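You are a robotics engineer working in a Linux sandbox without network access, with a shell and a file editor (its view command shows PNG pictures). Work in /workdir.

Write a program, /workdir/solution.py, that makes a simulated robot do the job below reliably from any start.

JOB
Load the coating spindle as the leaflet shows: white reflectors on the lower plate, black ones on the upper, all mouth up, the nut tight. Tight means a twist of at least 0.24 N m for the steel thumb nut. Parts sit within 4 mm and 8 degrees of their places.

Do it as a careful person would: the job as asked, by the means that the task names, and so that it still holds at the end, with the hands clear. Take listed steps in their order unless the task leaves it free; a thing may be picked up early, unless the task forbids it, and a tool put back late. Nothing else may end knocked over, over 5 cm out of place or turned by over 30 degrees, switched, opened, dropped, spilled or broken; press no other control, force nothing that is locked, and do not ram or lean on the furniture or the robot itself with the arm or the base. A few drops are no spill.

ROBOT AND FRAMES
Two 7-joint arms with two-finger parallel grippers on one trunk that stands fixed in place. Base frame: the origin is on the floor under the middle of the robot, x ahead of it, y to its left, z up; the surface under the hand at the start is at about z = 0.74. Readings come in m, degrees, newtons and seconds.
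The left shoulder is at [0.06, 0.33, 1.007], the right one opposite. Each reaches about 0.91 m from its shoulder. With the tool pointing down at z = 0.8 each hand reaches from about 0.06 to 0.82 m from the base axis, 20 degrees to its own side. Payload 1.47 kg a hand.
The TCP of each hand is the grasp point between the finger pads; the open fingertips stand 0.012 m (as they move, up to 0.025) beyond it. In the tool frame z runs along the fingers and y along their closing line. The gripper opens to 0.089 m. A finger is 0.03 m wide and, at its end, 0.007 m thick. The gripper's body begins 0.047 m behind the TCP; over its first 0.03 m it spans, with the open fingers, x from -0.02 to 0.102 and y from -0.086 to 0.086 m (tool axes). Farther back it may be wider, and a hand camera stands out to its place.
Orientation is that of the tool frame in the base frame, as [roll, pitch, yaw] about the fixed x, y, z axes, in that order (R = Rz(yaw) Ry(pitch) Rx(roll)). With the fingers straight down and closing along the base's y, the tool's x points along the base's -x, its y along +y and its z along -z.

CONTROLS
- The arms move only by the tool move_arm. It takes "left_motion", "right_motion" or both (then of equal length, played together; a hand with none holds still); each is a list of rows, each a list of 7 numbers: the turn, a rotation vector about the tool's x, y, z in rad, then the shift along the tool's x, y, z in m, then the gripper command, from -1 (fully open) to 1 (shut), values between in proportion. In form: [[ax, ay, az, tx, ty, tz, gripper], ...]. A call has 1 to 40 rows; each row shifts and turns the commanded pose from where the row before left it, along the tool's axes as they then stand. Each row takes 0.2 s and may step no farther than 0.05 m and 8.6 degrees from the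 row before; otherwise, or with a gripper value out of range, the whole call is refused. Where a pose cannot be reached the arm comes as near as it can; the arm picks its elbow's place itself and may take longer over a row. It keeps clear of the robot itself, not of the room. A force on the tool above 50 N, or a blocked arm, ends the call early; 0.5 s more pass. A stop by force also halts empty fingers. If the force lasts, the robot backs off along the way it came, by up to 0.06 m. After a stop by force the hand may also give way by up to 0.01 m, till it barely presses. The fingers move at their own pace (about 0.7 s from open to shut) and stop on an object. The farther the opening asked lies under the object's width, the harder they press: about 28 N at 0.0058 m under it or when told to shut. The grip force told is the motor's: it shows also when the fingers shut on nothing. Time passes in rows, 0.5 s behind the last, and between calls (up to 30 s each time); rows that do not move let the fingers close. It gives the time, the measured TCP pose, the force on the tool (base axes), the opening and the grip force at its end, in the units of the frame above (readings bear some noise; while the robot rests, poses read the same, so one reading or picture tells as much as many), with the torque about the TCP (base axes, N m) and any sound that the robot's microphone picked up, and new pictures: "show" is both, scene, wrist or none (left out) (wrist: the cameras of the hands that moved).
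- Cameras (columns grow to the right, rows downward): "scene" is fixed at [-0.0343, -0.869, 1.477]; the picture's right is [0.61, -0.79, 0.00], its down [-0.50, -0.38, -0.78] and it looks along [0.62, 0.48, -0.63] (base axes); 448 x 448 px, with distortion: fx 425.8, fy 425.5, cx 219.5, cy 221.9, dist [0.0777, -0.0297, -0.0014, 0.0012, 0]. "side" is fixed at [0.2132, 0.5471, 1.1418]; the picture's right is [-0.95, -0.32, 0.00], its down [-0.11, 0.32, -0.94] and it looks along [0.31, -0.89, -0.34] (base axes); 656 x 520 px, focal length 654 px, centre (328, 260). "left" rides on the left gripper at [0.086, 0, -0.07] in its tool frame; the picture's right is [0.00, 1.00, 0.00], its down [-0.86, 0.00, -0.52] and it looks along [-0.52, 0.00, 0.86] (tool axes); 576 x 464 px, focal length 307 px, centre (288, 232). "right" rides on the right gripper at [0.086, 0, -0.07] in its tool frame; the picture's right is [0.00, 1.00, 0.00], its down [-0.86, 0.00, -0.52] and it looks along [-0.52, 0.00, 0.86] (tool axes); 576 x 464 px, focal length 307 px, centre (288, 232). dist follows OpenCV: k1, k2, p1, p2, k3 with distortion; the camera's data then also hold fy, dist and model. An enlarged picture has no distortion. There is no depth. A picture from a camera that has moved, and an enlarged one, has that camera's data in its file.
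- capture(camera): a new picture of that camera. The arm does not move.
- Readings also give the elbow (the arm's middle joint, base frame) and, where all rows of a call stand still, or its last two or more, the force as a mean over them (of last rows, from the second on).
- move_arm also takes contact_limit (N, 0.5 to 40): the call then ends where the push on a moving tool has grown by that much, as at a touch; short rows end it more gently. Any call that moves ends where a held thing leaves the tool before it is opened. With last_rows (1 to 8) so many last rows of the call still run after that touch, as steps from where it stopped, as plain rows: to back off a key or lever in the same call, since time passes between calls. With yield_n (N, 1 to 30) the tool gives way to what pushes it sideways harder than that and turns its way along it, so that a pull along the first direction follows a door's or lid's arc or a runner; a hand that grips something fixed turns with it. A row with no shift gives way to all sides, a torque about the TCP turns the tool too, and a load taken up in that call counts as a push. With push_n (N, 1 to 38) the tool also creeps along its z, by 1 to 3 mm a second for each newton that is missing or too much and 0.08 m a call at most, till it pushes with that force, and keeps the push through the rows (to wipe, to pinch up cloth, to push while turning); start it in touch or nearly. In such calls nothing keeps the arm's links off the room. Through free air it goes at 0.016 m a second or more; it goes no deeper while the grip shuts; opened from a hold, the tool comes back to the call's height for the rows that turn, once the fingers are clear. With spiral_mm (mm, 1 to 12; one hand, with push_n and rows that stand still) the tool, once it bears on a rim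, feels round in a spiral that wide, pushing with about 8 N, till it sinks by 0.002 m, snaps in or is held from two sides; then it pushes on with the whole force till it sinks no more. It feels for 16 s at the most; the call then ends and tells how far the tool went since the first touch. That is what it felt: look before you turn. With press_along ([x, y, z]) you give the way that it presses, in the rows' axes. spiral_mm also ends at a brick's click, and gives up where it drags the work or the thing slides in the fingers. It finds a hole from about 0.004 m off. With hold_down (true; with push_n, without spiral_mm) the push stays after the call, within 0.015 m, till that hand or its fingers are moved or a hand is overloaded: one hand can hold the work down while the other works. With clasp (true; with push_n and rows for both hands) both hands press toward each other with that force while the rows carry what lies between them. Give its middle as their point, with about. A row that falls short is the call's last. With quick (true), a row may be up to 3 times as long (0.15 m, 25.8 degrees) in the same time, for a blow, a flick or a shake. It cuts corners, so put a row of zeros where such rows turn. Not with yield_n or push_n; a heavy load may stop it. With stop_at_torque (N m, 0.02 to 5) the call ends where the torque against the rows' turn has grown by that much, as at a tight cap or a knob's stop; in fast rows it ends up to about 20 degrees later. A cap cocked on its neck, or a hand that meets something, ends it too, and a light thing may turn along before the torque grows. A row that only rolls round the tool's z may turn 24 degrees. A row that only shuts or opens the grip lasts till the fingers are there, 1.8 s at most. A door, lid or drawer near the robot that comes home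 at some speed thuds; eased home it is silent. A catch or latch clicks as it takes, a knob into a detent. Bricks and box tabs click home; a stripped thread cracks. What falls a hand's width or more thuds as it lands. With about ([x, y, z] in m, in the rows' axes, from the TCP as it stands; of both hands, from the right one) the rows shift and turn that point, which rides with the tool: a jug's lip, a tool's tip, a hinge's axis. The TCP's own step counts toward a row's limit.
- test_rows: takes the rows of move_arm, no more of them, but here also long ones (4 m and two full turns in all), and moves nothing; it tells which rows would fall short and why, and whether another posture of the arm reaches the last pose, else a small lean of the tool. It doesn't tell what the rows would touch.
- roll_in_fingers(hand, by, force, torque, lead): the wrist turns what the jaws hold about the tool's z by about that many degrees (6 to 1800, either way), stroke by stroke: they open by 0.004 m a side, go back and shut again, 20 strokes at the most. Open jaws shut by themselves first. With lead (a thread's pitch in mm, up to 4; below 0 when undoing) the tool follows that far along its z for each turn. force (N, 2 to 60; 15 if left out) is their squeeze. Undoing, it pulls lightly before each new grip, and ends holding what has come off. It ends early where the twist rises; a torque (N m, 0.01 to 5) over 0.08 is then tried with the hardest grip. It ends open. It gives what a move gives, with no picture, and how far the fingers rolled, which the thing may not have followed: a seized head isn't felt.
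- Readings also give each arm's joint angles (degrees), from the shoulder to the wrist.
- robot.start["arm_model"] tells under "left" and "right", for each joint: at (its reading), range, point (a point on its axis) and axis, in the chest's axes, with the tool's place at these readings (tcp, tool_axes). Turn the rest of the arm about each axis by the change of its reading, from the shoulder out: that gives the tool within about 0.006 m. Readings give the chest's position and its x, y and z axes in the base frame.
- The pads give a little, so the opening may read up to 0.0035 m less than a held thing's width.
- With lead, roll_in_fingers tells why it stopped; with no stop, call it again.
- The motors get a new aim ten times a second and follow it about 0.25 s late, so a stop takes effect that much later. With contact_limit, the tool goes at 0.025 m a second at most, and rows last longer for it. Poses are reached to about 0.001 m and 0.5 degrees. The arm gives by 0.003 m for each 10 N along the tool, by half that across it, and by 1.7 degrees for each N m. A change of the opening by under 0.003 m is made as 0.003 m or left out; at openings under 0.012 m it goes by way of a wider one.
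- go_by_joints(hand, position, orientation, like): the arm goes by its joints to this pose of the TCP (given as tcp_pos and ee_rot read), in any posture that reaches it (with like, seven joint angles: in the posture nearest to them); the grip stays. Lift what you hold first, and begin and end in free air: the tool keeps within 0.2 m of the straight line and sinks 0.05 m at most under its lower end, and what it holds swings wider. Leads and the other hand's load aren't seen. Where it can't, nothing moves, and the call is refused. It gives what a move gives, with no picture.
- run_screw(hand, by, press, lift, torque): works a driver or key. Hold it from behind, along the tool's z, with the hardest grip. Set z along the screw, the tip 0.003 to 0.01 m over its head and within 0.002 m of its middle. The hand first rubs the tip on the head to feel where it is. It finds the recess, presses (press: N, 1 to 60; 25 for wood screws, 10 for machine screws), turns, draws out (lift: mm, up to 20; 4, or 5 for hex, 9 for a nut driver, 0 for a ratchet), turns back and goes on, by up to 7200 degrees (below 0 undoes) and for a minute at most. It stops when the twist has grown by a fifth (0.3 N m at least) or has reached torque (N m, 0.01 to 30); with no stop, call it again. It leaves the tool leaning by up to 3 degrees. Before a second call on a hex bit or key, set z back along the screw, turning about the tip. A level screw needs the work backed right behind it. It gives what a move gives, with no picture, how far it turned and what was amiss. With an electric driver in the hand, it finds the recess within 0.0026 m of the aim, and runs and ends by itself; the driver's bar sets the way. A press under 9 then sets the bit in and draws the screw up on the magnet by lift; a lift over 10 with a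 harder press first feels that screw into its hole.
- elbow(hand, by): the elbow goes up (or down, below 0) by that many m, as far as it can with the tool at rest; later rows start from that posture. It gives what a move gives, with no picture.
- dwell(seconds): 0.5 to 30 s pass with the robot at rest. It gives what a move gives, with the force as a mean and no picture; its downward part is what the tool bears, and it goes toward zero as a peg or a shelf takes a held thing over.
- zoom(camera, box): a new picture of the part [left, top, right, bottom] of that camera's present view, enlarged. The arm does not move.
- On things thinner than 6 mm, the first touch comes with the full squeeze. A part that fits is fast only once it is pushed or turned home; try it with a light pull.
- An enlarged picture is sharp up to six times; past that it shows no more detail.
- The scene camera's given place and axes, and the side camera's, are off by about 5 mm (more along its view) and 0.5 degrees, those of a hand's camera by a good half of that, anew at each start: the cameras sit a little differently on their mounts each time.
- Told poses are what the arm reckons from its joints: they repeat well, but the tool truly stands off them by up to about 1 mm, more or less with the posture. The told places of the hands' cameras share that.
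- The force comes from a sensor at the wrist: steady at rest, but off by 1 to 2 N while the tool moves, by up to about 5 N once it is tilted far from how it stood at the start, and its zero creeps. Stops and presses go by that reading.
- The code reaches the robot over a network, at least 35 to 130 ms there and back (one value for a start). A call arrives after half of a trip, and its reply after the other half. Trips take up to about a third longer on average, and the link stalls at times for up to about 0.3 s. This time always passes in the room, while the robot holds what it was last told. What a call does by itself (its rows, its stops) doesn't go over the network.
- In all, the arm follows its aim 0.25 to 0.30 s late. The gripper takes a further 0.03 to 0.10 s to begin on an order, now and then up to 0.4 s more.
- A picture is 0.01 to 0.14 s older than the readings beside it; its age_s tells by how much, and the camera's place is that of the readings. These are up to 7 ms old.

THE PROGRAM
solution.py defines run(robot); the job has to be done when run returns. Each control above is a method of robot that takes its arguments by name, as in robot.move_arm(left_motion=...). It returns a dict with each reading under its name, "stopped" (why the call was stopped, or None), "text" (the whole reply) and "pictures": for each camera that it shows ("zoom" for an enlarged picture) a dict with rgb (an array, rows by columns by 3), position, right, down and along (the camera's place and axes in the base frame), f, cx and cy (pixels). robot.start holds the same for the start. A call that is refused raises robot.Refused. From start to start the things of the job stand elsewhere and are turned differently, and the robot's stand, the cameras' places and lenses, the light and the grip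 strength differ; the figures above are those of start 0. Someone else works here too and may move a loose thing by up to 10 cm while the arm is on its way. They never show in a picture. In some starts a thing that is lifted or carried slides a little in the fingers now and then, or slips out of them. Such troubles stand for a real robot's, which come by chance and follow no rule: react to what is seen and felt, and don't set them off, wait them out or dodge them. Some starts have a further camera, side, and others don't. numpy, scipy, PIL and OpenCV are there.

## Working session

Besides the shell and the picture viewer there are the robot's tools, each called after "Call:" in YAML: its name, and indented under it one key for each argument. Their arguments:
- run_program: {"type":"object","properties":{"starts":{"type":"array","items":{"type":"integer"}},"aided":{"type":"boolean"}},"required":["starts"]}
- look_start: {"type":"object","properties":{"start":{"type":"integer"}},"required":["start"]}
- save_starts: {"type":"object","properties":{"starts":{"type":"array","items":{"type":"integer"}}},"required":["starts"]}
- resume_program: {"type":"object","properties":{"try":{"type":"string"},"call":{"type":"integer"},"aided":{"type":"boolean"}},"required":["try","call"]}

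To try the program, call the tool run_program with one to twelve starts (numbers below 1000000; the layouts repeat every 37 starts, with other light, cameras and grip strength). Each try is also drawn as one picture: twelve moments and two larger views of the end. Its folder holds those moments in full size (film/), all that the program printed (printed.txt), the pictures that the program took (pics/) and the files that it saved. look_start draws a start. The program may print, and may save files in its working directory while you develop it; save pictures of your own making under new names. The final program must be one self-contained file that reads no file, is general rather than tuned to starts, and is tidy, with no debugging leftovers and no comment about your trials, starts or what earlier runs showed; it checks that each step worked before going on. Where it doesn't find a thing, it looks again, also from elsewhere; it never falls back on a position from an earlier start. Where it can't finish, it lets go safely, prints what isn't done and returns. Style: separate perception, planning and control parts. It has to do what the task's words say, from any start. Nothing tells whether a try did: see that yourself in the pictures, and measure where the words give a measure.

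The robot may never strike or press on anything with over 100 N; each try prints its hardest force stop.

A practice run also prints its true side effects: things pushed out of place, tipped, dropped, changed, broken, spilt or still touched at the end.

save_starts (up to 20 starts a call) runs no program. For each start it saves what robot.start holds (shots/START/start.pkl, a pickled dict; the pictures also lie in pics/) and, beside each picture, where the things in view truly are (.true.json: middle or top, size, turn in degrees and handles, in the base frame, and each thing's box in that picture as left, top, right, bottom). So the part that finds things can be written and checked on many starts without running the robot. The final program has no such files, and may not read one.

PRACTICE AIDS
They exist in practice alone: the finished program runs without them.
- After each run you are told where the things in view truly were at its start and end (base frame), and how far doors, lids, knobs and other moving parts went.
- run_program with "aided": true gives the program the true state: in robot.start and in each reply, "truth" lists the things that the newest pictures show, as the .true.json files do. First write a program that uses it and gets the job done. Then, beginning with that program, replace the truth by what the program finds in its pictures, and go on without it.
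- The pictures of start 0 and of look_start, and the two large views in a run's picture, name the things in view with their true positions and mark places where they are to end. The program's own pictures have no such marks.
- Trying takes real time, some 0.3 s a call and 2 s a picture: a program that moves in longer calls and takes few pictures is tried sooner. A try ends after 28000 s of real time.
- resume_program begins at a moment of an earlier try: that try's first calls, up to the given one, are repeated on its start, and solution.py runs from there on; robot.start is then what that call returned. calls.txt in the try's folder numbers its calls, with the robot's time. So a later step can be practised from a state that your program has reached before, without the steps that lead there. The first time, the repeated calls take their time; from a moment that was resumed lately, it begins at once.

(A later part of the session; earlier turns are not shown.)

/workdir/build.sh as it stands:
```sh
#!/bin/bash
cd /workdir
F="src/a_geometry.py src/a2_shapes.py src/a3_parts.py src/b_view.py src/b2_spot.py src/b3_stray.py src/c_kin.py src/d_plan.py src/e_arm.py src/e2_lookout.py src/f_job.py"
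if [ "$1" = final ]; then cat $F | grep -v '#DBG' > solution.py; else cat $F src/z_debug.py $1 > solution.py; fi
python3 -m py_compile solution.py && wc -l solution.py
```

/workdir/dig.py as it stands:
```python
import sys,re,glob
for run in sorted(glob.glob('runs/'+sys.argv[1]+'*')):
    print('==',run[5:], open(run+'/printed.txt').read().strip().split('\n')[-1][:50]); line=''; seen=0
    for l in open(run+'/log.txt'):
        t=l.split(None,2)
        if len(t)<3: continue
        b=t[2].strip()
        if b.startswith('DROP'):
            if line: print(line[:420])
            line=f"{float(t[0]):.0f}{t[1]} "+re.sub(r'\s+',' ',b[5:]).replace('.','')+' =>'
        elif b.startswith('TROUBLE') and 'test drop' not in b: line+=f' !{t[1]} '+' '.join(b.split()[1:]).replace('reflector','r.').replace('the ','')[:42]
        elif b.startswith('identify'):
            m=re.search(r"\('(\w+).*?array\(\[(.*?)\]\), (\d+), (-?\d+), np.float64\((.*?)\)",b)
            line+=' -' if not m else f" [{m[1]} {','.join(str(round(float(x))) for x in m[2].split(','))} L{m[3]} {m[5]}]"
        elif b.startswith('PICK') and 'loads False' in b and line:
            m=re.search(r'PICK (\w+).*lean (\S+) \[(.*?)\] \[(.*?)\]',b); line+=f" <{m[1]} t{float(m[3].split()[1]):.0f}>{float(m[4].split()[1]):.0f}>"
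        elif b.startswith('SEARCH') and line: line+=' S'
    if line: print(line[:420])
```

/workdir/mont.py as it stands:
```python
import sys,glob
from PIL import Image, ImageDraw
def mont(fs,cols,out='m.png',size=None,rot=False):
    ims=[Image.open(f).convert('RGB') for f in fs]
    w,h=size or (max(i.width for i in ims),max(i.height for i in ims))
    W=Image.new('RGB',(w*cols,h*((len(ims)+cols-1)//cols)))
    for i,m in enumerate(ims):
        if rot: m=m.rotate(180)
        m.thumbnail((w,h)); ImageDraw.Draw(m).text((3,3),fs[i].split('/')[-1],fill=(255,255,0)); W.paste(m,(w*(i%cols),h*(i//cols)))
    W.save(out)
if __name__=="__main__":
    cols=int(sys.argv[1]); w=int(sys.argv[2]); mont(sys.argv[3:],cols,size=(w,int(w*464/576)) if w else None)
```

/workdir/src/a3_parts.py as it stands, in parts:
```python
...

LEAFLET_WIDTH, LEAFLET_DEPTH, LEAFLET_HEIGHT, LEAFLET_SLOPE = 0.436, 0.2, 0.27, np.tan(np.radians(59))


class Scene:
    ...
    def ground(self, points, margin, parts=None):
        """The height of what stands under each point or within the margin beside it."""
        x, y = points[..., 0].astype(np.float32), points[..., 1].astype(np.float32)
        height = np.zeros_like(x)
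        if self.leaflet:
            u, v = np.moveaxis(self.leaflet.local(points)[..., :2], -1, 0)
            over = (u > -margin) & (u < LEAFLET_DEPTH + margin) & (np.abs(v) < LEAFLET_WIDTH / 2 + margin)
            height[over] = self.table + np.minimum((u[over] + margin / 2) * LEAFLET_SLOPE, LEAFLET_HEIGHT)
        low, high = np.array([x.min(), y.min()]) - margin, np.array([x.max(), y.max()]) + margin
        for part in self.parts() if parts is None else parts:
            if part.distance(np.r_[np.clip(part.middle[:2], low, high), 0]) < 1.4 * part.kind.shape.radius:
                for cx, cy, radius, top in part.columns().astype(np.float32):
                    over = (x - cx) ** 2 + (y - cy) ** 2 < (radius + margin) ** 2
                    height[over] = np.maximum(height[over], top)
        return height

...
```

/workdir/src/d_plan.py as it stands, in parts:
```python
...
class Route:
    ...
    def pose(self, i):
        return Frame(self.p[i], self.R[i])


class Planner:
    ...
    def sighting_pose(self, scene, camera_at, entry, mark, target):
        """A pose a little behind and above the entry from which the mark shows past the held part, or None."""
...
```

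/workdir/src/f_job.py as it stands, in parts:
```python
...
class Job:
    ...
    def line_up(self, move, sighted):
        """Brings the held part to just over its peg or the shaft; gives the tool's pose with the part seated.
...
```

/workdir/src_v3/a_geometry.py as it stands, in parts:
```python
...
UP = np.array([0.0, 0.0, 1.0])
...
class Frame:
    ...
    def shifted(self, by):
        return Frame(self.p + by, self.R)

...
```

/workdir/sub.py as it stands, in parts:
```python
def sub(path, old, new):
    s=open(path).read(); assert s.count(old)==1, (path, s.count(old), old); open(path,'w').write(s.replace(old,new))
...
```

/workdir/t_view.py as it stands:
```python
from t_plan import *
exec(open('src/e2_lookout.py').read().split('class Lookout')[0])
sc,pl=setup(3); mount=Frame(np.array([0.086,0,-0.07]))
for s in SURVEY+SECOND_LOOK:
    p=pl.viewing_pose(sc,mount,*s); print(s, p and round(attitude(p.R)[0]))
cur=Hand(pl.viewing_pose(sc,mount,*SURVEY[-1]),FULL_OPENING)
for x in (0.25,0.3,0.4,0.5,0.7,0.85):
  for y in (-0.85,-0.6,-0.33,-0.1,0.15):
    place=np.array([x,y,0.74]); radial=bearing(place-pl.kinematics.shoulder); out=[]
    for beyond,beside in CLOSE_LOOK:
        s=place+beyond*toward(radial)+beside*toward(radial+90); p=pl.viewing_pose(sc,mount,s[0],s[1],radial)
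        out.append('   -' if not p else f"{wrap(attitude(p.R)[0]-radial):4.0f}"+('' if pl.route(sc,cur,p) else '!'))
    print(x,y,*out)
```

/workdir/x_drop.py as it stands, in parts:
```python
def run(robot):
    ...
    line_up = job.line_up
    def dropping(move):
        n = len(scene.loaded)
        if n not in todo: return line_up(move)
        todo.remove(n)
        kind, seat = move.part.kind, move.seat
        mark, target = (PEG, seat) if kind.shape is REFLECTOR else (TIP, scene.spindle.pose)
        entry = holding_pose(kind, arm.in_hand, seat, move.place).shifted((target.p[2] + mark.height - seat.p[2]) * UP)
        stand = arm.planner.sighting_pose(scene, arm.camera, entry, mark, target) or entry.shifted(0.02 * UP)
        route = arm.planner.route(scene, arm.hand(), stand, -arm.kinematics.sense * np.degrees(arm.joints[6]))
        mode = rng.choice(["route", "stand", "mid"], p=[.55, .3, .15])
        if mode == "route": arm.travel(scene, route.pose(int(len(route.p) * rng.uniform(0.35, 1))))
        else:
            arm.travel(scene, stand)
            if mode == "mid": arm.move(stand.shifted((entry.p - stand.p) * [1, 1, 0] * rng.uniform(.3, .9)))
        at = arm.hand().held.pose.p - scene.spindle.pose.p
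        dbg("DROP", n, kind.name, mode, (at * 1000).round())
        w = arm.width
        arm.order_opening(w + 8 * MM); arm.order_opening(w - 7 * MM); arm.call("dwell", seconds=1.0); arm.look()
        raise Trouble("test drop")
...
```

View /workdir/m.png

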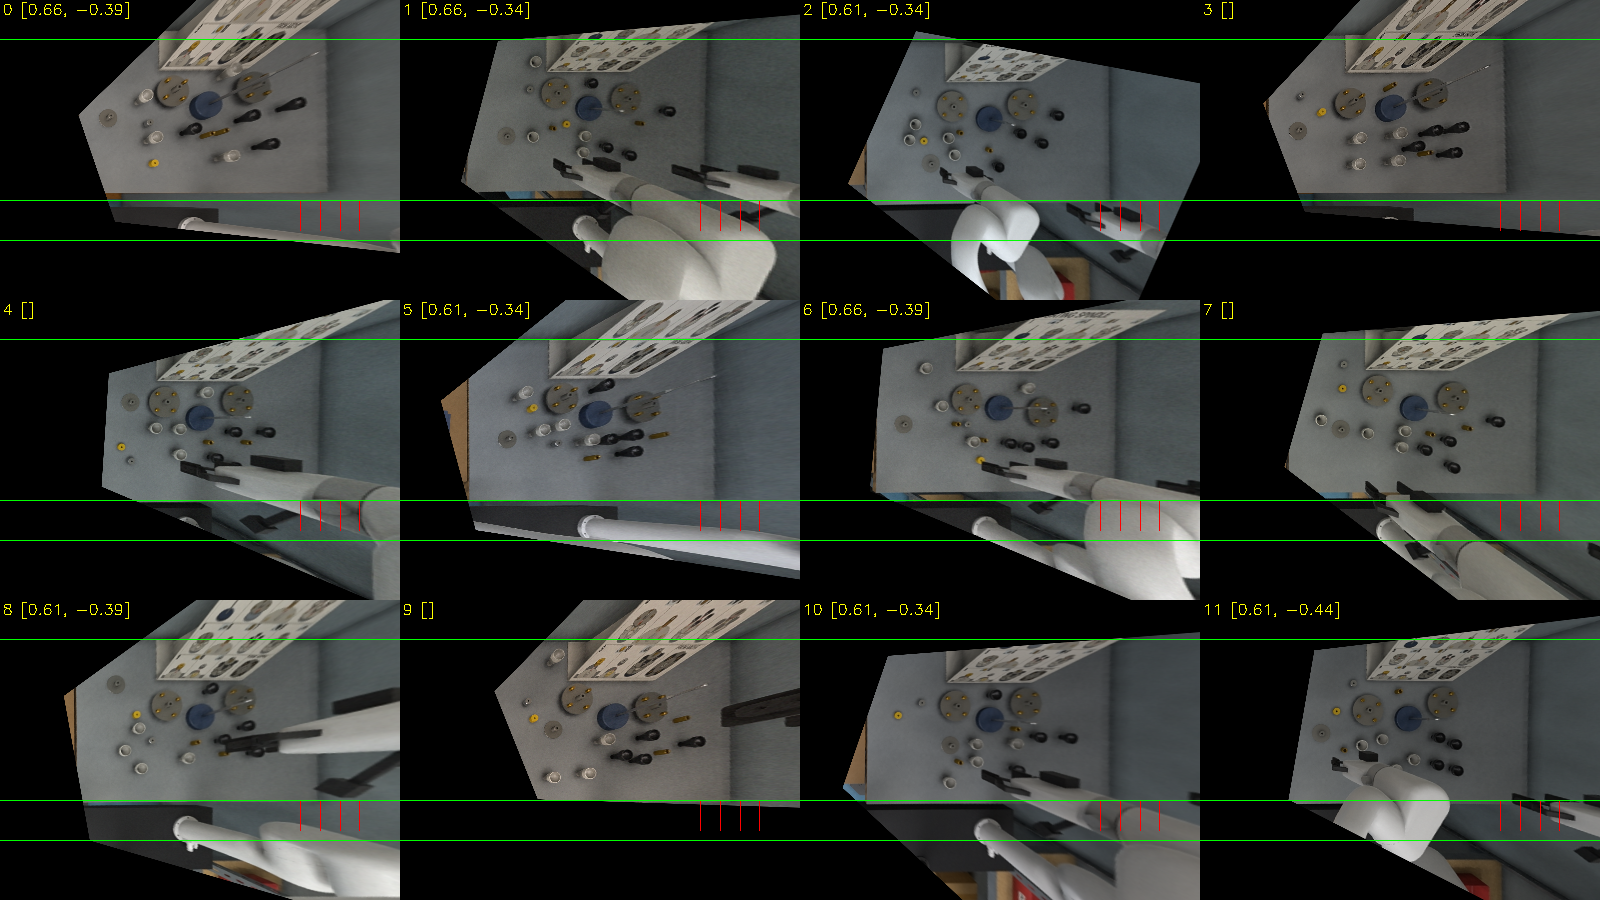

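```bash
cd /workdir; cat > p.py <<'E'
from sub import *
sub('src/a3_parts.py','''np.tan(np.radians(59))
''','''np.tan(np.radians(59))
ROOM_BEHIND, ROOM_RIGHT, ROOM_LEFT = 0.37, 0.59, 0.7  # from the spindle to the walls and to the next bench
''')
sub('src/a3_parts.py','''        low, high = np.array([x.min(), y.min()]) - margin''','''        if self.spindle:
            u, v = x - self.spindle.pose.p[0], y - self.spindle.pose.p[1]
            height[(u > ROOM_BEHIND - margin) | (v < margin - ROOM_RIGHT) | (v > ROOM_LEFT - margin)] = self.table + 1
        low, high = np.array([x.min(), y.min()]) - margin''')
sub('x_drop.py','def dropping(move):','def dropping(move, sighted):')
sub('x_drop.py','return line_up(move)','return line_up(move, sighted)')
sub('x_drop.py','stand = arm.planner.sighting_pose(scene, arm.camera, entry, mark, target) or entry.shifted(0.02 * UP)','stand = sighted and arm.planner.sighting_pose(scene, arm.camera, entry, mark, target) or entry.shifted(0.015 * UP)')
E
python3 p.py
python3 t_view.py | tail -30 | awk 'NR%5==1'; (python3 t_plan.py $(seq 0 18) > p1.txt &  python3 t_plan.py $(seq 19 36) > p2.txt; wait); cat p1.txt p2.txt | grep -E 'FAIL|!|\?' ; cat p1.txt p2.txt | wc -l; grep -c R: p1.txt p2.txt
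```

```text
0.25 -0.85   -0    -  -45   -0    -  -45  -90
0.3 -0.85    0    -  -45    0  -90    0  -90
0.4 -0.85    0    -    0    0  -45    0  -45
0.5 -0.85    0    -    0    0    0!    0    0
0.7 -0.85    -    -    0    0    -    0    0
0.85 -0.85    -    -    0    -    -    -    0
39
p1.txt:9
p2.txt:11
```

```bash
cd /workdir; cat p1.txt p2.txt | cut -c1-170 | head -12; ./build.sh x_drop.py
```

```text
0 16 27s tie35(9) bra35(9) whi-0(2) whi15(2) whi-0(2) whi-0(2) tie15(6) bra-0(6) bla-0(2) bla-0(2) bla-0(2) bla15(2) shi-0(6) lot-0(6) thu-0(6)
1 16 35s R:bla15(1) tie35(9) bra35(9) whi-0(2) whi-0(2) whi-0(2) whi60(12) tie15(6) bra-0(6) bla-0(2) bla-0(2) bla-0(2) bla-0(2) shi-0(6) lot15(7) R:thu15(0) thu-0(6)
2 16 23s tie35(9) bra35(9) whi-0(2) whi-0(2) whi-0(2) whi-0(2) tie15(6) bra-0(6) bla-0(2) bla-0(2) bla-0(2) bla-0(2) shi-0(6) lot-0(6) R:thu15(0) thu-0(6)
3 16 29s tie35(9) bra35(9) whi-0(2) whi-0(2) whi-0(2) whi-0(2) tie15(6) bra-0(7) bla-0(2) bla-0(2) bla-0(2) bla-0(2) shi-0(6) lot-0(6) R:thu25(2) thu-0(6)
4 16 26s tie35(9) bra35(10) whi-0(2) whi-0(2) whi-0(2) whi-0(2) tie15(6) bra-0(6) bla-0(2) bla-0(2) bla-0(2) bla-0(2) shi-0(6) lot-0(6) thu-0(6)
5 16 28s tie35(9) bra35(10) whi-0(2) whi-0(2) whi-0(2) whi15(2) tie15(6) bra-0(6) bla-0(2) bla-0(2) bla-0(2) bla15(3) shi-0(6) lot-0(6) thu-0(6)
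6 16 30s tie35(9) bra35(9) whi-0(2) whi15(2) whi-0(2) whi44(5) tie15(6) bra-0(6) bla-0(2) bla-0(2) bla-0(2) bla15(2) shi-0(6) lot-0(6) thu-0(6)
7 16 27s tie35(9) bra35(9) whi-0(2) whi-0(2) whi-0(2) whi-0(2) tie15(6) bra-0(6) bla-0(2) bla-0(2) bla-0(2) bla15(2) shi-0(6) lot15(6) R:thu44(4) thu-0(6)
8 16 30s tie35(9) bra35(10) whi-0(2) whi-0(2) whi-0(2) whi-0(2) tie15(6) bra-0(6) bla-0(2) bla-0(2) bla-0(2) bla-0(2) shi25(7) lot-0(6) thu-0(6)
9 16 29s tie35(9) bra44(9) whi-0(2) whi-0(2) whi15(4) whi52(7) tie15(6) bra-0(6) bla-0(2) bla-0(2) bla-0(2) bla-0(2) shi-0(6) lot-0(6) thu-0(6)
10 16 32s tie35(9) bra35(10) whi-0(2) whi-0(2) whi-0(2) whi-0(2) tie15(6) bra-0(6) bla-0(2) bla-0(2) bla-0(2) bla-0(2) shi-0(6) lot15(6) thu-0(7)
11 16 26s tie35(9) bra35(9) whi-0(2) whi-0(2) whi-0(2) whi-0(3) tie15(6) bra-0(6) bla-0(2) bla-0(2) bla-0(2) bla-0(2) shi-0(6) lot-0(6) R:thu15(0) thu-0(6)
2154 solution.py
```

Call:
run_program:
  starts: [3,16,8,13]
  aided: true

```text
start 3: the program ran to its end; ended at 1106 s after 509 calls; force stops 0; side effects: none; picture: runs/026_start3/film.png
truly, at the start (base frame, m): tier plate middle [0.682, -0.134, 0.753], turned 167.0 degrees; brass spacer middle [0.435, -0.5, 0.751], turned -137.0 degrees; white raw reflector middle [0.498, -0.148, 0.756], turned 131.0 degrees; white raw reflector middle [0.523, -0.337, 0.756], turned -85.0 degrees; white raw reflector middle [0.377, -0.141, 0.756], turned -50.0 degrees; white raw reflector middle [0.393, -0.327, 0.756], turned 36.0 degrees; tier plate middle [0.731, -0.539, 0.753], turned -95.0 degrees; brass spacer middle [0.764, -0.331, 0.751], turned 87.0 degrees; black raw reflector middle [0.43, -0.594, 0.756], turned -102.0 degrees; black raw reflector middle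 [0.534, -0.505, 0.756], turned -173.0 degrees; black raw reflector middle [0.46, -0.42, 0.756], turned -69.0 degrees; black raw reflector middle [0.55, -0.627, 0.756], turned 158.0 degrees; shield disc middle [0.552, 0.113, 0.747], turned 83.0 degrees; lot ring middle [0.643, 0.0, 0.745], turned 135.0 degrees; steel thumb nut middle [0.723, 0.104, 0.747], turned -162.0 degrees
truly, at the end (base frame, m): tier plate middle [0.682, -0.134, 0.753], turned 167.0 degrees; brass spacer middle [0.637, -0.357, 0.78], turned 152.0 degrees; white raw reflector middle [0.498, -0.148, 0.756], turned 131.0 degrees; white raw reflector middle [0.523, -0.337, 0.756], turned -85.0 degrees; white raw reflector middle [0.377, -0.141, 0.756], turned -50.0 degrees; white raw reflector middle [0.393, -0.327, 0.756], turned 36.0 degrees; tier plate middle [0.658, -0.34, 0.769], turned -88.0 degrees; brass spacer middle [0.653, -0.511, 0.751], turned 66.0 degrees; black raw reflector middle [0.43, -0.594, 0.756], turned -102.0 degrees; black raw reflector middle [0.534, -0.505, 0.756], turned -173.0 degrees; black raw reflector middle [0.46, -0.42, 0.756], turned -69.0 degrees; black raw reflector middle [0.55, -0.627, 0.756], turned 158.0 degrees; shield disc middle [0.552, 0.113, 0.747], turned 83.0 degrees; lot ring middle [0.643, 0.0, 0.745], turned 135.0 degrees; steel thumb nut middle [0.723, 0.104, 0.747], turned -162.0 degrees; coating spindle middle [0.658, -0.34, 0.815], turned -90.0 degrees
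Setback: test drop.
Setback: the brass spacer doesn't go down to its seat.
Setback: the brass spacer doesn't go down to its seat.
Setback: the brass spacer doesn't go down to its seat.
Setback: the brass spacer doesn't go down to its seat.
Not done: load a brass spacer, load a white reflector, load a white reflector, load a white reflector, load a white reflector, load a tier plate, load a brass spacer, load a black reflector, load a black reflector, load a black reflector, load a black reflector, load a shield disc, load a lot ring, load a thumb nut, tighten the nut

start 16: the program ran to its end; ended at 817 s after 538 calls; force stops 0; side effects: none; picture: runs/026_start16/film.png
truly, at the start (base frame, m): tier plate middle [0.743, -0.14, 0.753], turned -95.0 degrees; brass spacer middle [0.639, -0.504, 0.751], turned -177.0 degrees; white raw reflector middle [0.553, -0.105, 0.756], turned -39.0 degrees; white raw reflector middle [0.485, -0.384, 0.756], turned 178.0 degrees; white raw reflector middle [0.469, -0.276, 0.756], turned -82.0 degrees; white raw reflector middle [0.742, 0.096, 0.756], turned 27.0 degrees; tier plate middle [0.704, -0.662, 0.753], turned -99.0 degrees; brass spacer middle [0.772, -0.412, 0.751], turned 92.0 degrees; black raw reflector middle [0.612, -0.221, 0.756], turned 153.0 degrees; black raw reflector middle [0.457, -0.484, 0.756], turned -132.0 degrees; black raw reflector middle [0.449, -0.667, 0.756], turned 9.0 degrees; black raw reflector middle [0.749, -0.515, 0.756], turned -158.0 degrees; shield disc middle [0.634, 0.002, 0.747], turned 1.0 degrees; lot ring middle [0.519, -0.183, 0.745], turned 16.0 degrees; steel thumb nut middle [0.605, 0.114, 0.747], turned -33.0 degrees; coating spindle middle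 [0.66, -0.34, 0.815], turned -90.0 degrees
truly, at the end (base frame, m): tier plate middle [0.661, -0.34, 0.769], turned -180.0 degrees; brass spacer middle [0.661, -0.34, 0.843], turned -164.0 degrees; white raw reflector middle [0.622, -0.3, 0.785], turned -80.0 degrees; white raw reflector middle [0.7, -0.3, 0.785], turned -160.0 degrees; white raw reflector middle [0.7, -0.379, 0.785], turned -103.0 degrees; white raw reflector middle [0.622, -0.38, 0.785], turned 27.0 degrees; tier plate middle [0.66, -0.34, 0.818], turned -90.0 degrees; brass spacer middle [0.661, -0.34, 0.794], turned 16.0 degrees; black raw reflector middle [0.635, -0.539, 0.756], turned 85.0 degrees; black raw reflector middle [0.433, -0.244, 0.756], turned 48.0 degrees; black raw reflector middle [0.621, -0.38, 0.834], turned 44.0 degrees; black raw reflector middle [0.7, -0.38, 0.834], turned -168.0 degrees; shield disc middle [0.676, -0.154, 0.747], turned 19.0 degrees; lot ring middle [0.519, -0.183, 0.745], turned 16.0 degrees; steel thumb nut middle [0.605, 0.114, 0.747], turned -33.0 degrees; coating spindle middle [0.66, -0.34, 0.815], turned -90.0 degrees
Setback: test drop.
Setback: a black reflector isn't seen on its peg any more.
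Setback: the fingers missed the shield disc.
Setback: the fingers missed the shield disc.
Setback: the fingers missed the shield disc.
Setback: the fingers missed the shield disc.
Setback: the fingers missed the shield disc.
Setback: the fingers missed the shield disc.
Setback: the fingers missed the shield disc.
Not done: load a black reflector, load a black reflector, load a shield disc, load a lot ring, load a thumb nut, tighten the nut

start 8: the program ran to its end; ended at 1311 s after 678 calls; force stops 0; side effects: none; picture: runs/026_start8/film.png
truly, at the start (base frame, m): tier plate middle [0.663, -0.221, 0.753], turned -104.0 degrees; brass spacer middle [0.428, -0.505, 0.751], turned 55.0 degrees; white raw reflector middle [0.404, -0.306, 0.756], turned 51.0 degrees; white raw reflector middle [0.354, -0.081, 0.756], turned -83.0 degrees; white raw reflector middle [0.44, -0.002, 0.756], turned -53.0 degrees; white raw reflector middle [0.545, -0.069, 0.756], turned -10.0 degrees; tier plate middle [0.692, -0.582, 0.753], turned -86.0 degrees; brass spacer middle [0.482, -0.362, 0.751], turned -32.0 degrees; black raw reflector middle [0.493, -0.481, 0.756], turned -96.0 degrees; black raw reflector middle [0.433, -0.64, 0.756], turned 73.0 degrees; black raw reflector middle [0.558, -0.594, 0.756], turned 103.0 degrees; black raw reflector middle [0.736, -0.419, 0.756], turned 62.0 degrees; shield disc middle [0.77, 0.017, 0.747], turned -150.0 degrees; lot ring middle [0.621, -0.077, 0.745], turned -162.0 degrees; steel thumb nut middle [0.493, -0.149, 0.747], turned 173.0 degrees; coating spindle middle [0.61, -0.39, 0.815], turned -90.0 degrees
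truly, at the end (base frame, m): tier plate middle [0.61, -0.39, 0.818], turned 174.0 degrees; brass spacer middle [0.61, -0.39, 0.843], turned -41.0 degrees; white raw reflector middle [0.649, -0.35, 0.785], turned 61.0 degrees; white raw reflector middle [0.57, -0.351, 0.785], turned -137.0 degrees; white raw reflector middle [0.571, -0.43, 0.785], turned -16.0 degrees; white raw reflector middle [0.649, -0.43, 0.785], turned -55.0 degrees; tier plate middle [0.61, -0.39, 0.769], turned 1.0 degrees; brass spacer middle [0.61, -0.39, 0.794], turned -16.0 degrees; black raw reflector middle [0.632, -0.572, 0.756], turned -101.0 degrees; black raw reflector middle [0.569, -0.3, 0.758], turned 81.0 degrees; black raw reflector middle [0.536, -0.325, 0.758], turned 14.0 degrees; black raw reflector middle [0.43, -0.422, 0.756], turned 58.0 degrees; shield disc middle [0.77, 0.017, 0.747], turned -150.0 degrees; lot ring middle [0.621, -0.077, 0.745], turned -162.0 degrees; steel thumb nut middle [0.493, -0.149, 0.747], turned 173.0 degrees; coating spindle middle [0.61, -0.39, 0.815], turned -90.0 degrees
Setback: test drop.
Setback: test drop.
Setback: test drop.
Setback: test drop.
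Setback: the black reflector isn't seen on its seat.
Setback: a black reflector isn't seen on its peg any more.
Setback: the fingers met something on their way down to the black reflector.
Not done: load a black reflector, load a black reflector, load a black reflector, load a black reflector, load a shield disc, load a lot ring, load a thumb nut, tighten the nut

start 13: the program ran to its end; ended at 995 s after 599 calls; force stops 0; side effects: none; picture: runs/026_start13/film.png
truly, at the start (base frame, m): tier plate middle [0.662, -0.233, 0.753], turned -88.0 degrees; brass spacer middle [0.591, -0.037, 0.751], turned 34.0 degrees; white raw reflector middle [0.486, -0.319, 0.756], turned 24.0 degrees; white raw reflector middle [0.344, -0.096, 0.756], turned -122.0 degrees; white raw reflector middle [0.743, -0.397, 0.756], turned 172.0 degrees; white raw reflector middle [0.789, -0.076, 0.756], turned -144.0 degrees; tier plate middle [0.692, -0.573, 0.753], turned -85.0 degrees; brass spacer middle [0.416, -0.318, 0.751], turned -134.0 degrees; black raw reflector middle [0.468, -0.416, 0.756], turned -116.0 degrees; black raw reflector middle [0.313, -0.508, 0.756], turned -37.0 degrees; black raw reflector middle [0.572, -0.734, 0.756], turned 91.0 degrees; black raw reflector middle [0.509, -0.576, 0.756], turned 119.0 degrees; shield disc middle [0.696, 0.043, 0.747], turned -140.0 degrees; lot ring middle [0.465, 0.081, 0.745], turned -56.0 degrees; steel thumb nut middle [0.498, -0.205, 0.747], turned 116.0 degrees; coating spindle middle [0.61, -0.39, 0.815], turned -90.0 degrees
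truly, at the end (base frame, m): tier plate middle [0.61, -0.39, 0.769], turned -179.0 degrees; brass spacer middle [0.591, -0.037, 0.751], turned 34.0 degrees; white raw reflector middle [0.648, -0.35, 0.785], turned 38.0 degrees; white raw reflector middle [0.571, -0.43, 0.785], turned -139.0 degrees; white raw reflector middle [0.65, -0.428, 0.785], turned -164.0 degrees; white raw reflector middle [0.57, -0.351, 0.785], turned -157.0 degrees; tier plate middle [0.694, -0.573, 0.753], turned -84.0 degrees; brass spacer middle [0.61, -0.39, 0.794], turned -81.0 degrees; black raw reflector middle [0.468, -0.416, 0.756], turned -116.0 degrees; black raw reflector middle [0.313, -0.508, 0.756], turned -37.0 degrees; black raw reflector middle [0.572, -0.734, 0.756], turned 91.0 degrees; black raw reflector middle [0.509, -0.576, 0.756], turned 119.0 degrees; shield disc middle [0.696, 0.043, 0.747], turned -140.0 degrees; lot ring middle [0.465, 0.081, 0.745], turned -56.0 degrees; steel thumb nut middle [0.498, -0.205, 0.747], turned 116.0 degrees; coating spindle middle [0.61, -0.39, 0.815], turned -90.0 degrees
Setback: test drop.
Setback: test drop.
Setback: a white reflector isn't seen on its peg any more.
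Setback: the white reflector has left the fingers.
Setback: the tier plate isn't where it was.
Setback: the fingers met something on their way down to the thumb nut.
Setback: the fingers met something on their way down to the thumb nut.
Setback: the fingers met something on their way down to the thumb nut.
Setback: the fingers met something on their way down to the thumb nut.
Not done: load a tier plate, load a brass spacer, load a black reflector, load a black reflector, load a black reflector, load a black reflector, load a shield disc, load a lot ring, load a thumb nut, tighten the nut
```

```bash
cd /workdir; python3 dig.py 026; cat > tr.sh <<'E'
#!/bin/bash
# tr.sh RUN FROM_CALL TO_CALL : short trace
awk -v a=$2 -v b=$3 '{n=substr($2,2)+0} n>=a && n<=b' runs/$1/log.txt | grep -aE "${4:-PICK|DROP|TROUBLE|TRUTH|identify|SEARCH|hints|seated|GONE|NEW|grasp|view .* (found|close)}" | sed -E 's/ +/ /g; s/np.float64//g; s/array//g; s/ raw//; s/reflector/r./g; s/from tcp.*//' | cut -c1-170
E
chmod +x tr.sh; ./tr.sh 026_start3 30 130
```

```text
== 026_start13 Not done: load a tier plate, load a brass spacer, 
109#63 1 brass spacer mid [ -0 1 165] => S [brass 611,-389,795 L5 0.46] [thumb 349,-129,753 L73 0.3]
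278#157 5 white reflector route [-64 37 84] => !#171 a white r. isn't seen on its peg any more S [white 465,-353,758 L60 0.64] [white 562,-307,758 L60 0.54] <white t40>-20> !#204 white r. has left fingers S [white 424,-289,757 L179 0.7] <white t-13>40> [white 607,-204,757 L0 0.76] <white t-24>55> [white 439,-291,758 L60 0.6] <white t-35>25> [white 439,-302,757 L0 0.76] !#326 tier plate isn't where it was [thumb 693,-
== 026_start16 Not done: load a black reflector, load a black ref
397#290 12 shield disc route [ 8 51 171] => !#303 a black r. isn't seen on its peg any more S [black 432,-219,756 L178 0.57] [black 756,-336,755 L60 0.37] - [shield 666,-153,759 L0 0.47] - [black 756,-334,757 L59 0.41] <black t-13>60> [black 435,-231,759 L60 0.57] <shield t0>-0> !#397 fingers missed shield disc [shield 666,-153,758 L1 0.49] <black t-3>55> [black 633,-540,757 L0 0.54] <black t-35>25> [black 432,-244,7
== 026_start3 Not done: load a brass spacer, load a white reflec
110#56 1 brass spacer route [-23 -28 167] => S - - - - - - - [brass 764,-330,762 L22 0.35] - - - - S - [brass 764,-330,759 L29 0.35] - - - - - - - - - - <brass t-0>-0> !#318 brass spacer doesn't go down to its seat [brass 654,-512,752 L1 0.66] !#378 brass spacer doesn't go down to its seat [brass 654,-512,752 L0 0.63] !#430 brass spacer doesn't go down to its seat [brass 653,-512,751 L1 0.65] !#489 brass spacer doesn
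== 026_start8 Not done: load a black reflector, load a black ref
78#37 0 tier plate route [ 5 9 172] => S [tier 626,-370,828 L74 0.44] <tier t-39>35> [tier 529,-738,754 L0 0.58]
325#189 5 white reflector stand [-60 -46 54] => S [white 524,-457,758 L60 0.47] <white t0>60> [white 440,-344,756 L0 0.73]
486#287 7 brass spacer route [-97 -76 116] => S [black 476,-500,756 L3 0.53] [brass 492,-460,751 L2 0.64]
612#370 10 black reflector route [-55 22 132] => S - - - - - - - S - - - - - - - !#541 black r. isn't seen on its seat !#551 a black r. isn't seen on its peg any more S [black 545,-316,757 L61 0.47] [black 654,-355,835 L0 0.55] - - - [black 645,-434,835 L3 0.51] - - <black t-0>-0> !#638 fingers met something on their way down to [black 570,-301,758 L60 0.51] <black t-0>-0> [black 430,-423,756 L0 0.66] <black t-2>-0>
 71.2 #33 grasp tier plate w 25.80 27.60 [0.0, -0.6, -0.5]
 72.5 #34 TRUTH tier plate [ 730. -538. 806.] yaw -95.00 tilt 0 
 73.7 #35 TRUTH tier plate [ 696. -415. 924.] yaw -92.00 tilt 0 
 74.7 #36 TRUTH tier plate [ 660. -339. 924.] yaw -90.00 tilt 0 
 75.5 #37 TRUTH tier plate [ 660. -339. 919.] yaw -90.00 tilt 0 
 77.2 #40 TRUTH tier plate [ 660. -339. 908.] yaw -90.00 tilt 1 
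 84.0 #41 TRUTH tier plate [ 661. -340. 770.] yaw -90.00 tilt 0 
 86.3 #44 view 17 seated tier plate
 86.3 #44 seated [ 0.65 -0.93 0. ] 0.05 0.55 281
 86.3 #44 PICK brass spacer [ 434.84 -499.62 740. ] lean 0.00 [25. 35. 0.] [-35. 35. 0.] loads True 9.49
 103.8 #53 grasp brass spacer w 23.10 27.50 [0.6, -0.6, 0.5]
 105.1 #54 TRUTH brass spacer [ 435. -499. 804.] yaw -137.00 tilt 0 
 106.9 #55 TRUTH brass spacer [ 532. -456. 856.] yaw -161.00 tilt 0 
 110.5 #56 TRUTH brass spacer [ 638. -367. 918.] yaw 170.00 tilt 0 
 110.5 #56 DROP 1 brass spacer route [-23. -28. 167.]
 111.5 #57 TRUTH brass spacer [ 642. -357. 780.] yaw 155.00 tilt 0 
 114.0 #60 TROUBLE test drop
 114.0 #60 SEARCH ['brass spacer']
 139.2 #71 GONE thumb nut [ 516.58 -162.37 740. ] 0.27
 144.7 #73 hints [(0.3, ([ 701., -300.])), (0.22, ([ 782., -344.])), (0.19, ([ 569., -660.])), (0.19, ([ 453., -624.])), (0.17, ([ 397., -169.])), (0.16, ([ 549., -362.])
 151.6 #75 view 25 close
 153.6 #77 view 26 close
 155.6 #79 view 27 close
 155.6 #79 identify [ 700.58 -299.86 803. ] None
 188.4 #80 TRUTH leaflet [ 942. -338. 873.] yaw -89.00 tilt 0 
 188.4 #81 view 28 close
 190.2 #83 view 29 close
 192.2 #85 view 30 close
 192.2 #85 identify [ 781.79 -343.58 740. ] None
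 198.4 #87 view 31 close
 201.1 #89 view 32 close
 202.7 #91 view 33 close
 202.7 #91 identify [ 569.29 -659.83 740. ] None
 212.2 #93 view 34 close
 214.3 #95 view 35 close
 217.8 #97 view 36 close
 217.8 #97 identify [ 453.04 -623.58 740. ] None
 230.6 #99 view 37 close
 235.3 #101 view 38 close
 237.3 #103 view 39 close
 237.3 #103 identify [ 396.79 -168.58 740. ] None
 247.9 #105 view 40 close
 250.2 #107 view 41 close
 252.9 #109 view 42 close
 252.9 #109 identify [ 549.29 -362.33 740. ] None
 299.6 #127 hints [(0.3, ([ 701., -300.])), (0.21, ([ 782., -345.])), (0.16, ([ 456., -624.])), (0.15, ([ 572., -660.])), (0.15, ([ 482., -452.])), (0.14, ([ 551., -362.]
 306.2 #129 view 52 close
```

```bash
cd /workdir; r=runs/026_start3; python3 mont.py 3 520 $r/v025_close.jpg $r/v026_close.jpg $r/v027_close.jpg $r/v028_close.jpg $r/v029_close.jpg $r/v030_close.jpg; awk '{n=substr($2,2)+0} n==79' $r/log.txt | cut -c1-150 | head -14
```

```text
 155.6 #79    view 27 close
 155.6 #79       stray brass spacer 0.52 [ 643.22 -357.62  780.41] 1.14 68.75 0.43
 155.6 #79       stray brass spacer 0.52 [ 642.07 -356.88  781.86] 6.56 -29.75 0.40
 155.6 #79       stray brass spacer 0.50 [ 644.56 -358.45  779.52] 8.78 140.41 0.39
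 155.6 #79       stray brass spacer 0.50 [ 643.32 -355.85  781.12] 8.44 -83.39 0.35
 155.6 #79       stray brass spacer 0.50 [ 643.2  -357.63  780.42] 1.37 80.72 0.43
 155.6 #79       stray brass spacer 0.50 [ 644.63 -355.63  781.12] 11.69 -133.55 0.35
 155.6 #79       stray brass spacer 0.49 [ 645.7  -357.36  779.87] 11.99 179.76 0.37
 155.6 #79       stray brass spacer 0.49 [ 643.12 -357.65  780.65] 179.14 -107.63 0.45
 155.6 #79    identify [ 700.58 -299.86  803.  ] None
 155.6 #79    travel 26 top 986.32 to [ 785.24 -213.92  986.32] [-1.07 30.    0.  ]
```

View /workdir/m.png

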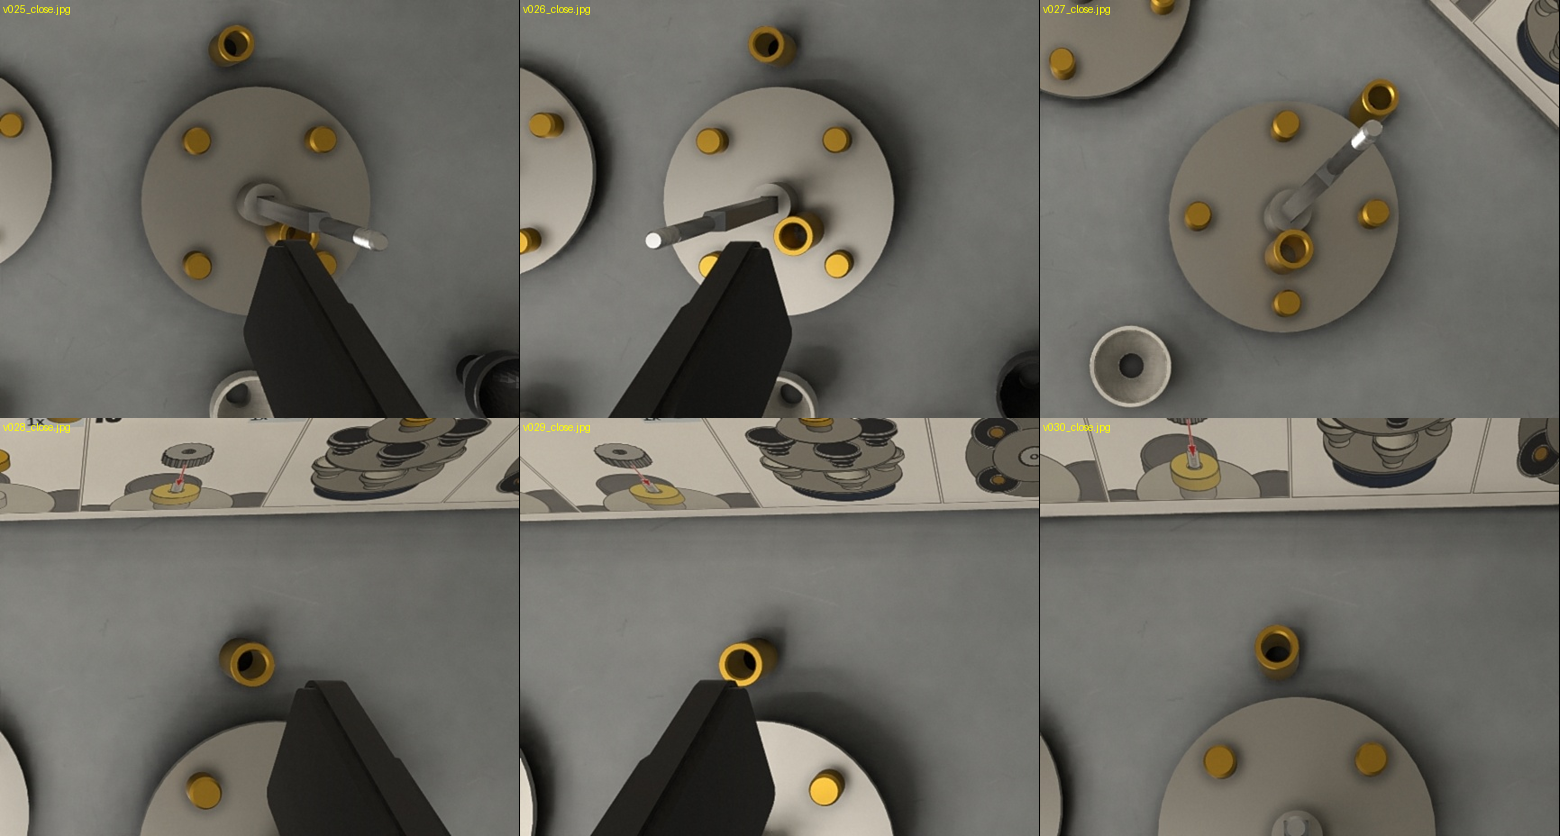

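```bash
cd /workdir; ./tr.sh 026_start13 60 400 'PICK|DROP|TROUBLE|identify|SEARCH|GONE|NEW|survey \[| seen|view .* (found|pick)'; grep -a 'survey \[' runs/026_start13/log.txt
```

```text
 108.7 #63 DROP 1 brass spacer mid [ -0. 1. 165.]
 112.1 #67 TROUBLE test drop
 112.1 #67 SEARCH ['brass spacer']
 143.9 #80 GONE thumb nut [ 370.68 -122.58 740. ] 0.22
 156.1 #86 identify [ 650.47 -350.12 803. ] ('brass spacer', ([ 610.85, -388.6 , 794.79]), 5, -96, (0.46))
 156.1 #86 view 29 found
 156.1 #86 PICK white r. [ 486.62 -318.11 740. ] lean 0.00 [ 0. -0. 0.] [15. -0. 0.] loads True 1.66
 189.4 #89 view 30 pick white r.
 189.4 #89 seen [ 0.25 -0.33 0. -0. 0. -4.32] 0.67
 189.4 #89 NEW thumb nut [ 374.08 -120.9 740. ] 0.35 []
 216.6 #116 identify [ 374.08 -120.9 747. ] ('thumb nut', ([ 349.16, -128.57, 753.01]), 73, 78, (0.3))
 216.6 #116 PICK white r. [ 743.82 -398.02 740. ] lean 0.00 [-40. -0. 0.] [-15. -0. 0.] loads True 1.85
 227.9 #119 view 37 pick white r.
 227.9 #119 seen [-0.37 1.63 0. -0. 0. 1.9 ] 0.70
 243.7 #133 PICK white r. [788.97 -75.56 740. ] lean 0.00 [20. 15. 0.] [-15. 15. 0.] loads True 2.54
 247.5 #135 view 41 pick white r.
 247.5 #135 seen [-0.05 -0.2 0. -0. 0. 0.09] 0.70
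 264.2 #150 PICK white r. [343.94 -95.14 740. ] lean 0.00 [-30. -0. 0.] [20. -0. 0.] loads True 2.38
 268.2 #152 view 45 pick white r.
 268.2 #152 seen [-0.01 0.03 0. 0. 0. -3.17] 0.70
 268.2 #152 GONE thumb nut [ 374.08 -120.9 740. ] 0.25
 277.9 #157 DROP 5 white r. route [-64. 37. 84.]
 281.4 #161 TROUBLE test drop
 294.6 #171 TROUBLE a white r. isn't seen on its peg any more
 294.6 #171 SEARCH ['white r.']
 335.5 #189 identify [ 455.32 -328.73 740. ] ('white r.', ([ 464.71, -352.54, 757.76]), 60, 165, (0.64))
 335.5 #189 view 65 found
 347.7 #195 identify [ 554.07 -318.73 740. ] ('white r.', ([ 562.19, -306.75, 758.19]), 60, 47, (0.54))
 347.7 #195 view 69 found
 347.7 #195 PICK white r. [ 478.45 -356.23 749.41] lean 59.58 [-16.17 39.57 1.05] [ 30. -20. 0.] loads False 0.21
 364.7 #204 TROUBLE the white r. has left the fingers
 368.2 #207 SEARCH ['white r.']
 408.2 #225 identify [ 425.32 -279.98 740. ] ('white r.', ([ 424.27, -289.39, 756.67]), 179, -51, (0.7))
 408.2 #225 view 82 found
 408.2 #225 PICK white r. [ 552.45 -317.18 749.91] lean 59.89 [ 21.06 -13.21 -29.56] [ 5. 40. 0.] loads False 1.37
 441.5 #245 identify [ 605.94 -203.54 756.5 ] ('white r.', ([ 606.7 , -203.76, 756.61]), 0, 173, (0.76))
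 441.5 #245 view 86 found
 441.5 #245 PICK white r. [ 424.08 -289.16 773.17] lean 178.97 [-44.77 -23.98 -0.13] [-110. 55. -0.] loads False 18.79
 474.6 #266 identify [ 438.34 -303.83 768.92] ('white r.', ([ 439.08, -290.55, 757.99]), 60, -124, (0.6))
 474.6 #266 view 90 found
 474.6 #266 PICK white r. [ 447.15 -278.79 749.7 ] lean 59.83 [-120.75 -34.74 3.52] [-45. 25. 0.] loads False 1.34
 507.0 #285 identify [ 438.84 -303.6 756.5 ] ('white r.', ([ 439.27, -302.48, 756.75]), 0, -47, (0.76))
 507.0 #285 view 94 found
 507.0 #285 PICK white r. [ 606.75 -203.7 740. ] lean 0.00 [15. -0. 0.] [-15. -0. 0.] loads True 1.63
 515.1 #288 view 95 pick white r.
 515.1 #288 seen [-0.2 -0.34 0. 0. -0. 0.84] 0.69
 529.0 #302 PICK white r. [ 439.37 -302.79 740. ] lean 0.00 [ 5. -0. 0.] [25. -0. 0.] loads True 1.82
 532.0 #304 view 99 pick white r.
 532.0 #304 seen [ 0.24 0.07 0. 0. 0. -1.27] 0.69
 553.9 #323 PICK tier plate [ 692.97 -573.26 740. ] lean 0.00 [-5. 15. 0.] [-10.72 15. 0. ] loads True 6.12
 559.5 #326 view 108 pick tier plate
 559.5 #326 seen [-0.32 0.16 -0. 0. -0. 0.38] 0.63
 559.5 #326 GONE tier plate [ 692.97 -573.26 740. ] 0.63
 559.5 #326 NEW thumb nut [ 686.62 -571.52 740. ] 0.34 []
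 559.5 #326 TROUBLE the tier plate isn't where it was
 569.5 #335 identify [ 686.62 -571.52 747. ] ('thumb nut', ([ 692.64, -573.19, 752.4 ]), 6, 33, (0.46))
 569.5 #335 view 117 found
 569.5 #335 SEARCH ['tier plate']
 608.5 #353 identify [ 735.32 -613.73 740. ] None
 615.0 #359 identify [ 654.07 -619.98 740. ] None
 622.3 #365 identify [ 647.82 -527.48 740. ] None
 628.5 #371 identify [ 726.57 -533.73 740. ] None
 636.1 #377 identify [ 650.47 -350.12 803. ] None
 648.7 #383 identify [609.07 -48.73 740. ] None
  18.2 #14 survey [0, 2, 2, 4, 4, 1, 1, 1] leaflet [ 792. -396.  740.] [np.float64(0.49), np.float64(0.43)]
```

```bash
cd /workdir; ./tr.sh 026_start8 368 390 'DROP|TROUBLE|TRUTH|identify|SEARCH|hints|seated|view'; ./tr.sh 026_start8 391 700 'PICK|TROUBLE|TRUTH black|SEARCH|identify.*black|seated \[|view .* found' | head -60
```

```text
 608.7 #368 TRUTH black r. [ 558. -595. 809.] yaw 103.00 tilt 0 
 610.7 #369 TRUTH black r. [ 561. -396. 927.] yaw 127.00 tilt 0 
 612.5 #370 TRUTH black r. [ 555. -368. 889.] yaw 131.00 tilt 0 
 612.5 #370 DROP 10 black r. route [-55. 22. 132.]
 613.5 #371 TRUTH black r. [ 554. -368. 834.] yaw 135.00 tilt 0 
 616.2 #374 TROUBLE test drop
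 619.8 #377 view 102 close
 619.8 #377 view 103 seated black r.
 619.8 #377 seated [-0.97 0.72 0. ] -1.15 0.52 181
 619.8 #377 view 104 seated black r.
 619.8 #377 seated [-0.22 0.1 0. ] -1.82 0.62 230
 619.8 #377 SEARCH ['black r.']
 622.2 #379 view 105 survey
 627.2 #381 view 106 survey
 632.5 #383 view 107 survey
 637.7 #385 view 108 survey
 642.8 #387 view 109 survey
 647.8 #389 view 110 survey
 647.8 #389 hints [(0.3, ([ 650., -350.])), (0.15, ([ 460., -672.])), (0.14, ([ 514., -169.])), (0.1, ([ 473., -365.]))]
 798.5 #449 SEARCH ['black r.']
 989.8 #521 PICK black r. [ 433.09 -641.32 740. ] lean 0.00 [-40. -0. 0.] [ 0. -0. 0.] loads True 1.52
1004.1 #528 TRUTH black r. [ 432. -640. 810.] yaw 73.00 tilt 0 
1006.2 #529 TRUTH black r. [ 536. -443. 864.] yaw 101.00 tilt 0 
1007.5 #530 TRUTH black r. [ 645. -433. 834.] yaw -85.00 tilt 0 
1007.5 #530 TRUTH black r. [ 550. -351. 864.] yaw 113.00 tilt 2 
1007.5 #530 TRUTH black r. [ 545. -278. 759.] yaw 92.00 tilt 59 
1007.5 #530 TRUTH black r. [ 654. -355. 834.] yaw 85.00 tilt 0 
1009.1 #531 TRUTH black r. [ 550. -351. 858.] yaw 112.00 tilt 2 
1009.1 #531 TRUTH black r. [ 545. -315. 758.] yaw 18.00 tilt 61 
1011.2 #536 TRUTH black r. [ 575. -346. 858.] yaw 112.00 tilt 0 
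1012.1 #537 TRUTH black r. [ 575. -346. 846.] yaw 112.00 tilt 0 
1013.4 #538 TRUTH black r. [ 575. -346. 834.] yaw 112.00 tilt 0 
1016.1 #541 seated [5.13 3.97 0. ] 0.04 0.53 228
1016.1 #541 TROUBLE the black r. isn't seen on its seat
1019.8 #545 seated [ 3.07 -3.37 0. ] 0.20 0.52 186
1019.8 #545 seated [-4.71 -3.41 0. ] 1.06 0.61 230
1021.9 #547 seated [ 2.98 -3.57 0. ] 0.39 0.67 229
1021.9 #547 seated [-4.84 -3.35 -0. ] 0.00 0.58 191
1024.3 #549 seated [ 2.97 -3.44 0. ] 0.83 0.62 231
1024.3 #549 seated [-4.83 -3.47 0. ] 1.61 0.59 231
1027.7 #551 seated [ 3.52 -3.39 0. ] 0.95 0.56 230
1027.7 #551 seated [-4.14 -3.45 0. ] -2.39 0.61 242
1027.7 #551 TROUBLE a black r. isn't seen on its peg any more
1027.7 #551 SEARCH ['black r.']
1065.3 #569 identify [ 530.44 -326.64 740. ] ('black r.', ([ 545.34, -315.56, 757.06]), 61, -134, (0.47))
1065.3 #569 view 203 found
1077.4 #575 identify [ 650.42 -350.38 803. ] ('black r.', ([ 654.06, -355.4 , 834.66]), 0, 42, (0.55))
1077.4 #575 view 207 found
1179.8 #617 identify [ 650.42 -350.38 803. ] ('black r.', ([ 645.31, -433.6 , 835.22]), 3, -56, (0.51))
1179.8 #617 view 229 found
1218.0 #629 PICK black r. [ 555.28 -305.18 748.94] lean 60.52 [136.24 -0. 0. ] [85. -0. 0.] loads False 10.96
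1229.3 #632 TRUTH black r. [ 567. -319. 830.] yaw 168.00 tilt 87 
1230.3 #633 TRUTH black r. [ 563. -316. 825.] yaw -48.00 tilt 96 
1231.4 #634 TRUTH black r. [ 565. -309. 818.] yaw 33.00 tilt 79 
1232.3 #635 TRUTH black r. [ 570. -306. 792.] yaw 59.00 tilt 70 
1234.9 #636 TRUTH black r. [ 568. -301. 758.] yaw 74.00 tilt 60 
1234.9 #636 TRUTH black r. [ 535. -321. 758.] yaw 32.00 tilt 61 
1236.1 #637 TRUTH black r. [ 533. -323. 761.] yaw 30.00 tilt 68 
1237.3 #638 TRUTH black r. [ 536. -325. 758.] yaw 14.00 tilt 61 
1237.3 #638 TROUBLE the fingers met something on their way down to the black r.
1248.9 #645 identify [ 545.34 -315.56 757.06] ('black r.', ([ 570.14, -300.77, 757.78]), 60, 111, (0.51))
1248.9 #645 view 239 found
1248.9 #645 PICK black r. [ 654. -355.46 818.16] lean 0.31 [21.19 -0.29 -0.11] [-15. -0. 0.] loads False 0.01
1264.8 #651 TRUTH black r. [ 654. -355. 889.] yaw 94.00 tilt 0 
1265.8 #652 TRUTH black r. [ 642. -361. 927.] yaw 92.00 tilt 0 
1267.2 #653 TRUTH black r. [ 567. -392. 928.] yaw 80.00 tilt 0 
1269.0 #654 TRUTH black r. [ 429. -422. 810.] yaw 58.00 tilt 1 
1269.8 #655 TRUTH black r. [ 429. -422. 792.] yaw 58.00 tilt 1 
1272.1 #656 TRUTH black r. [ 430. -422. 757.] yaw 58.00 tilt 0 
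1285.2 #665 identify [ 429.36 -421.97 756.5 ] ('black r.', ([ 430.05, -423. , 755.97]), 0, -19, (0.66))
1285.2 #665 view 243 found
1285.2 #665 PICK black r. [ 644.89 -432.97 818.73] lean 2.61 [-10.3 -1.82 1.88] [-25. -0. 0.] loads False 0.02
1299.6 #671 TRUTH black r. [ 644. -433. 888.] yaw -87.00 tilt 0 
1301.5 #672 TRUTH black r. [ 632. -571. 809.] yaw -102.00 tilt 3 
1303.1 #673 TRUTH black r. [ 631. -573. 791.] yaw -102.00 tilt 3 
1305.4 #674 TRUTH black r. [ 632. -573. 757.] yaw -101.00 tilt 2 
```

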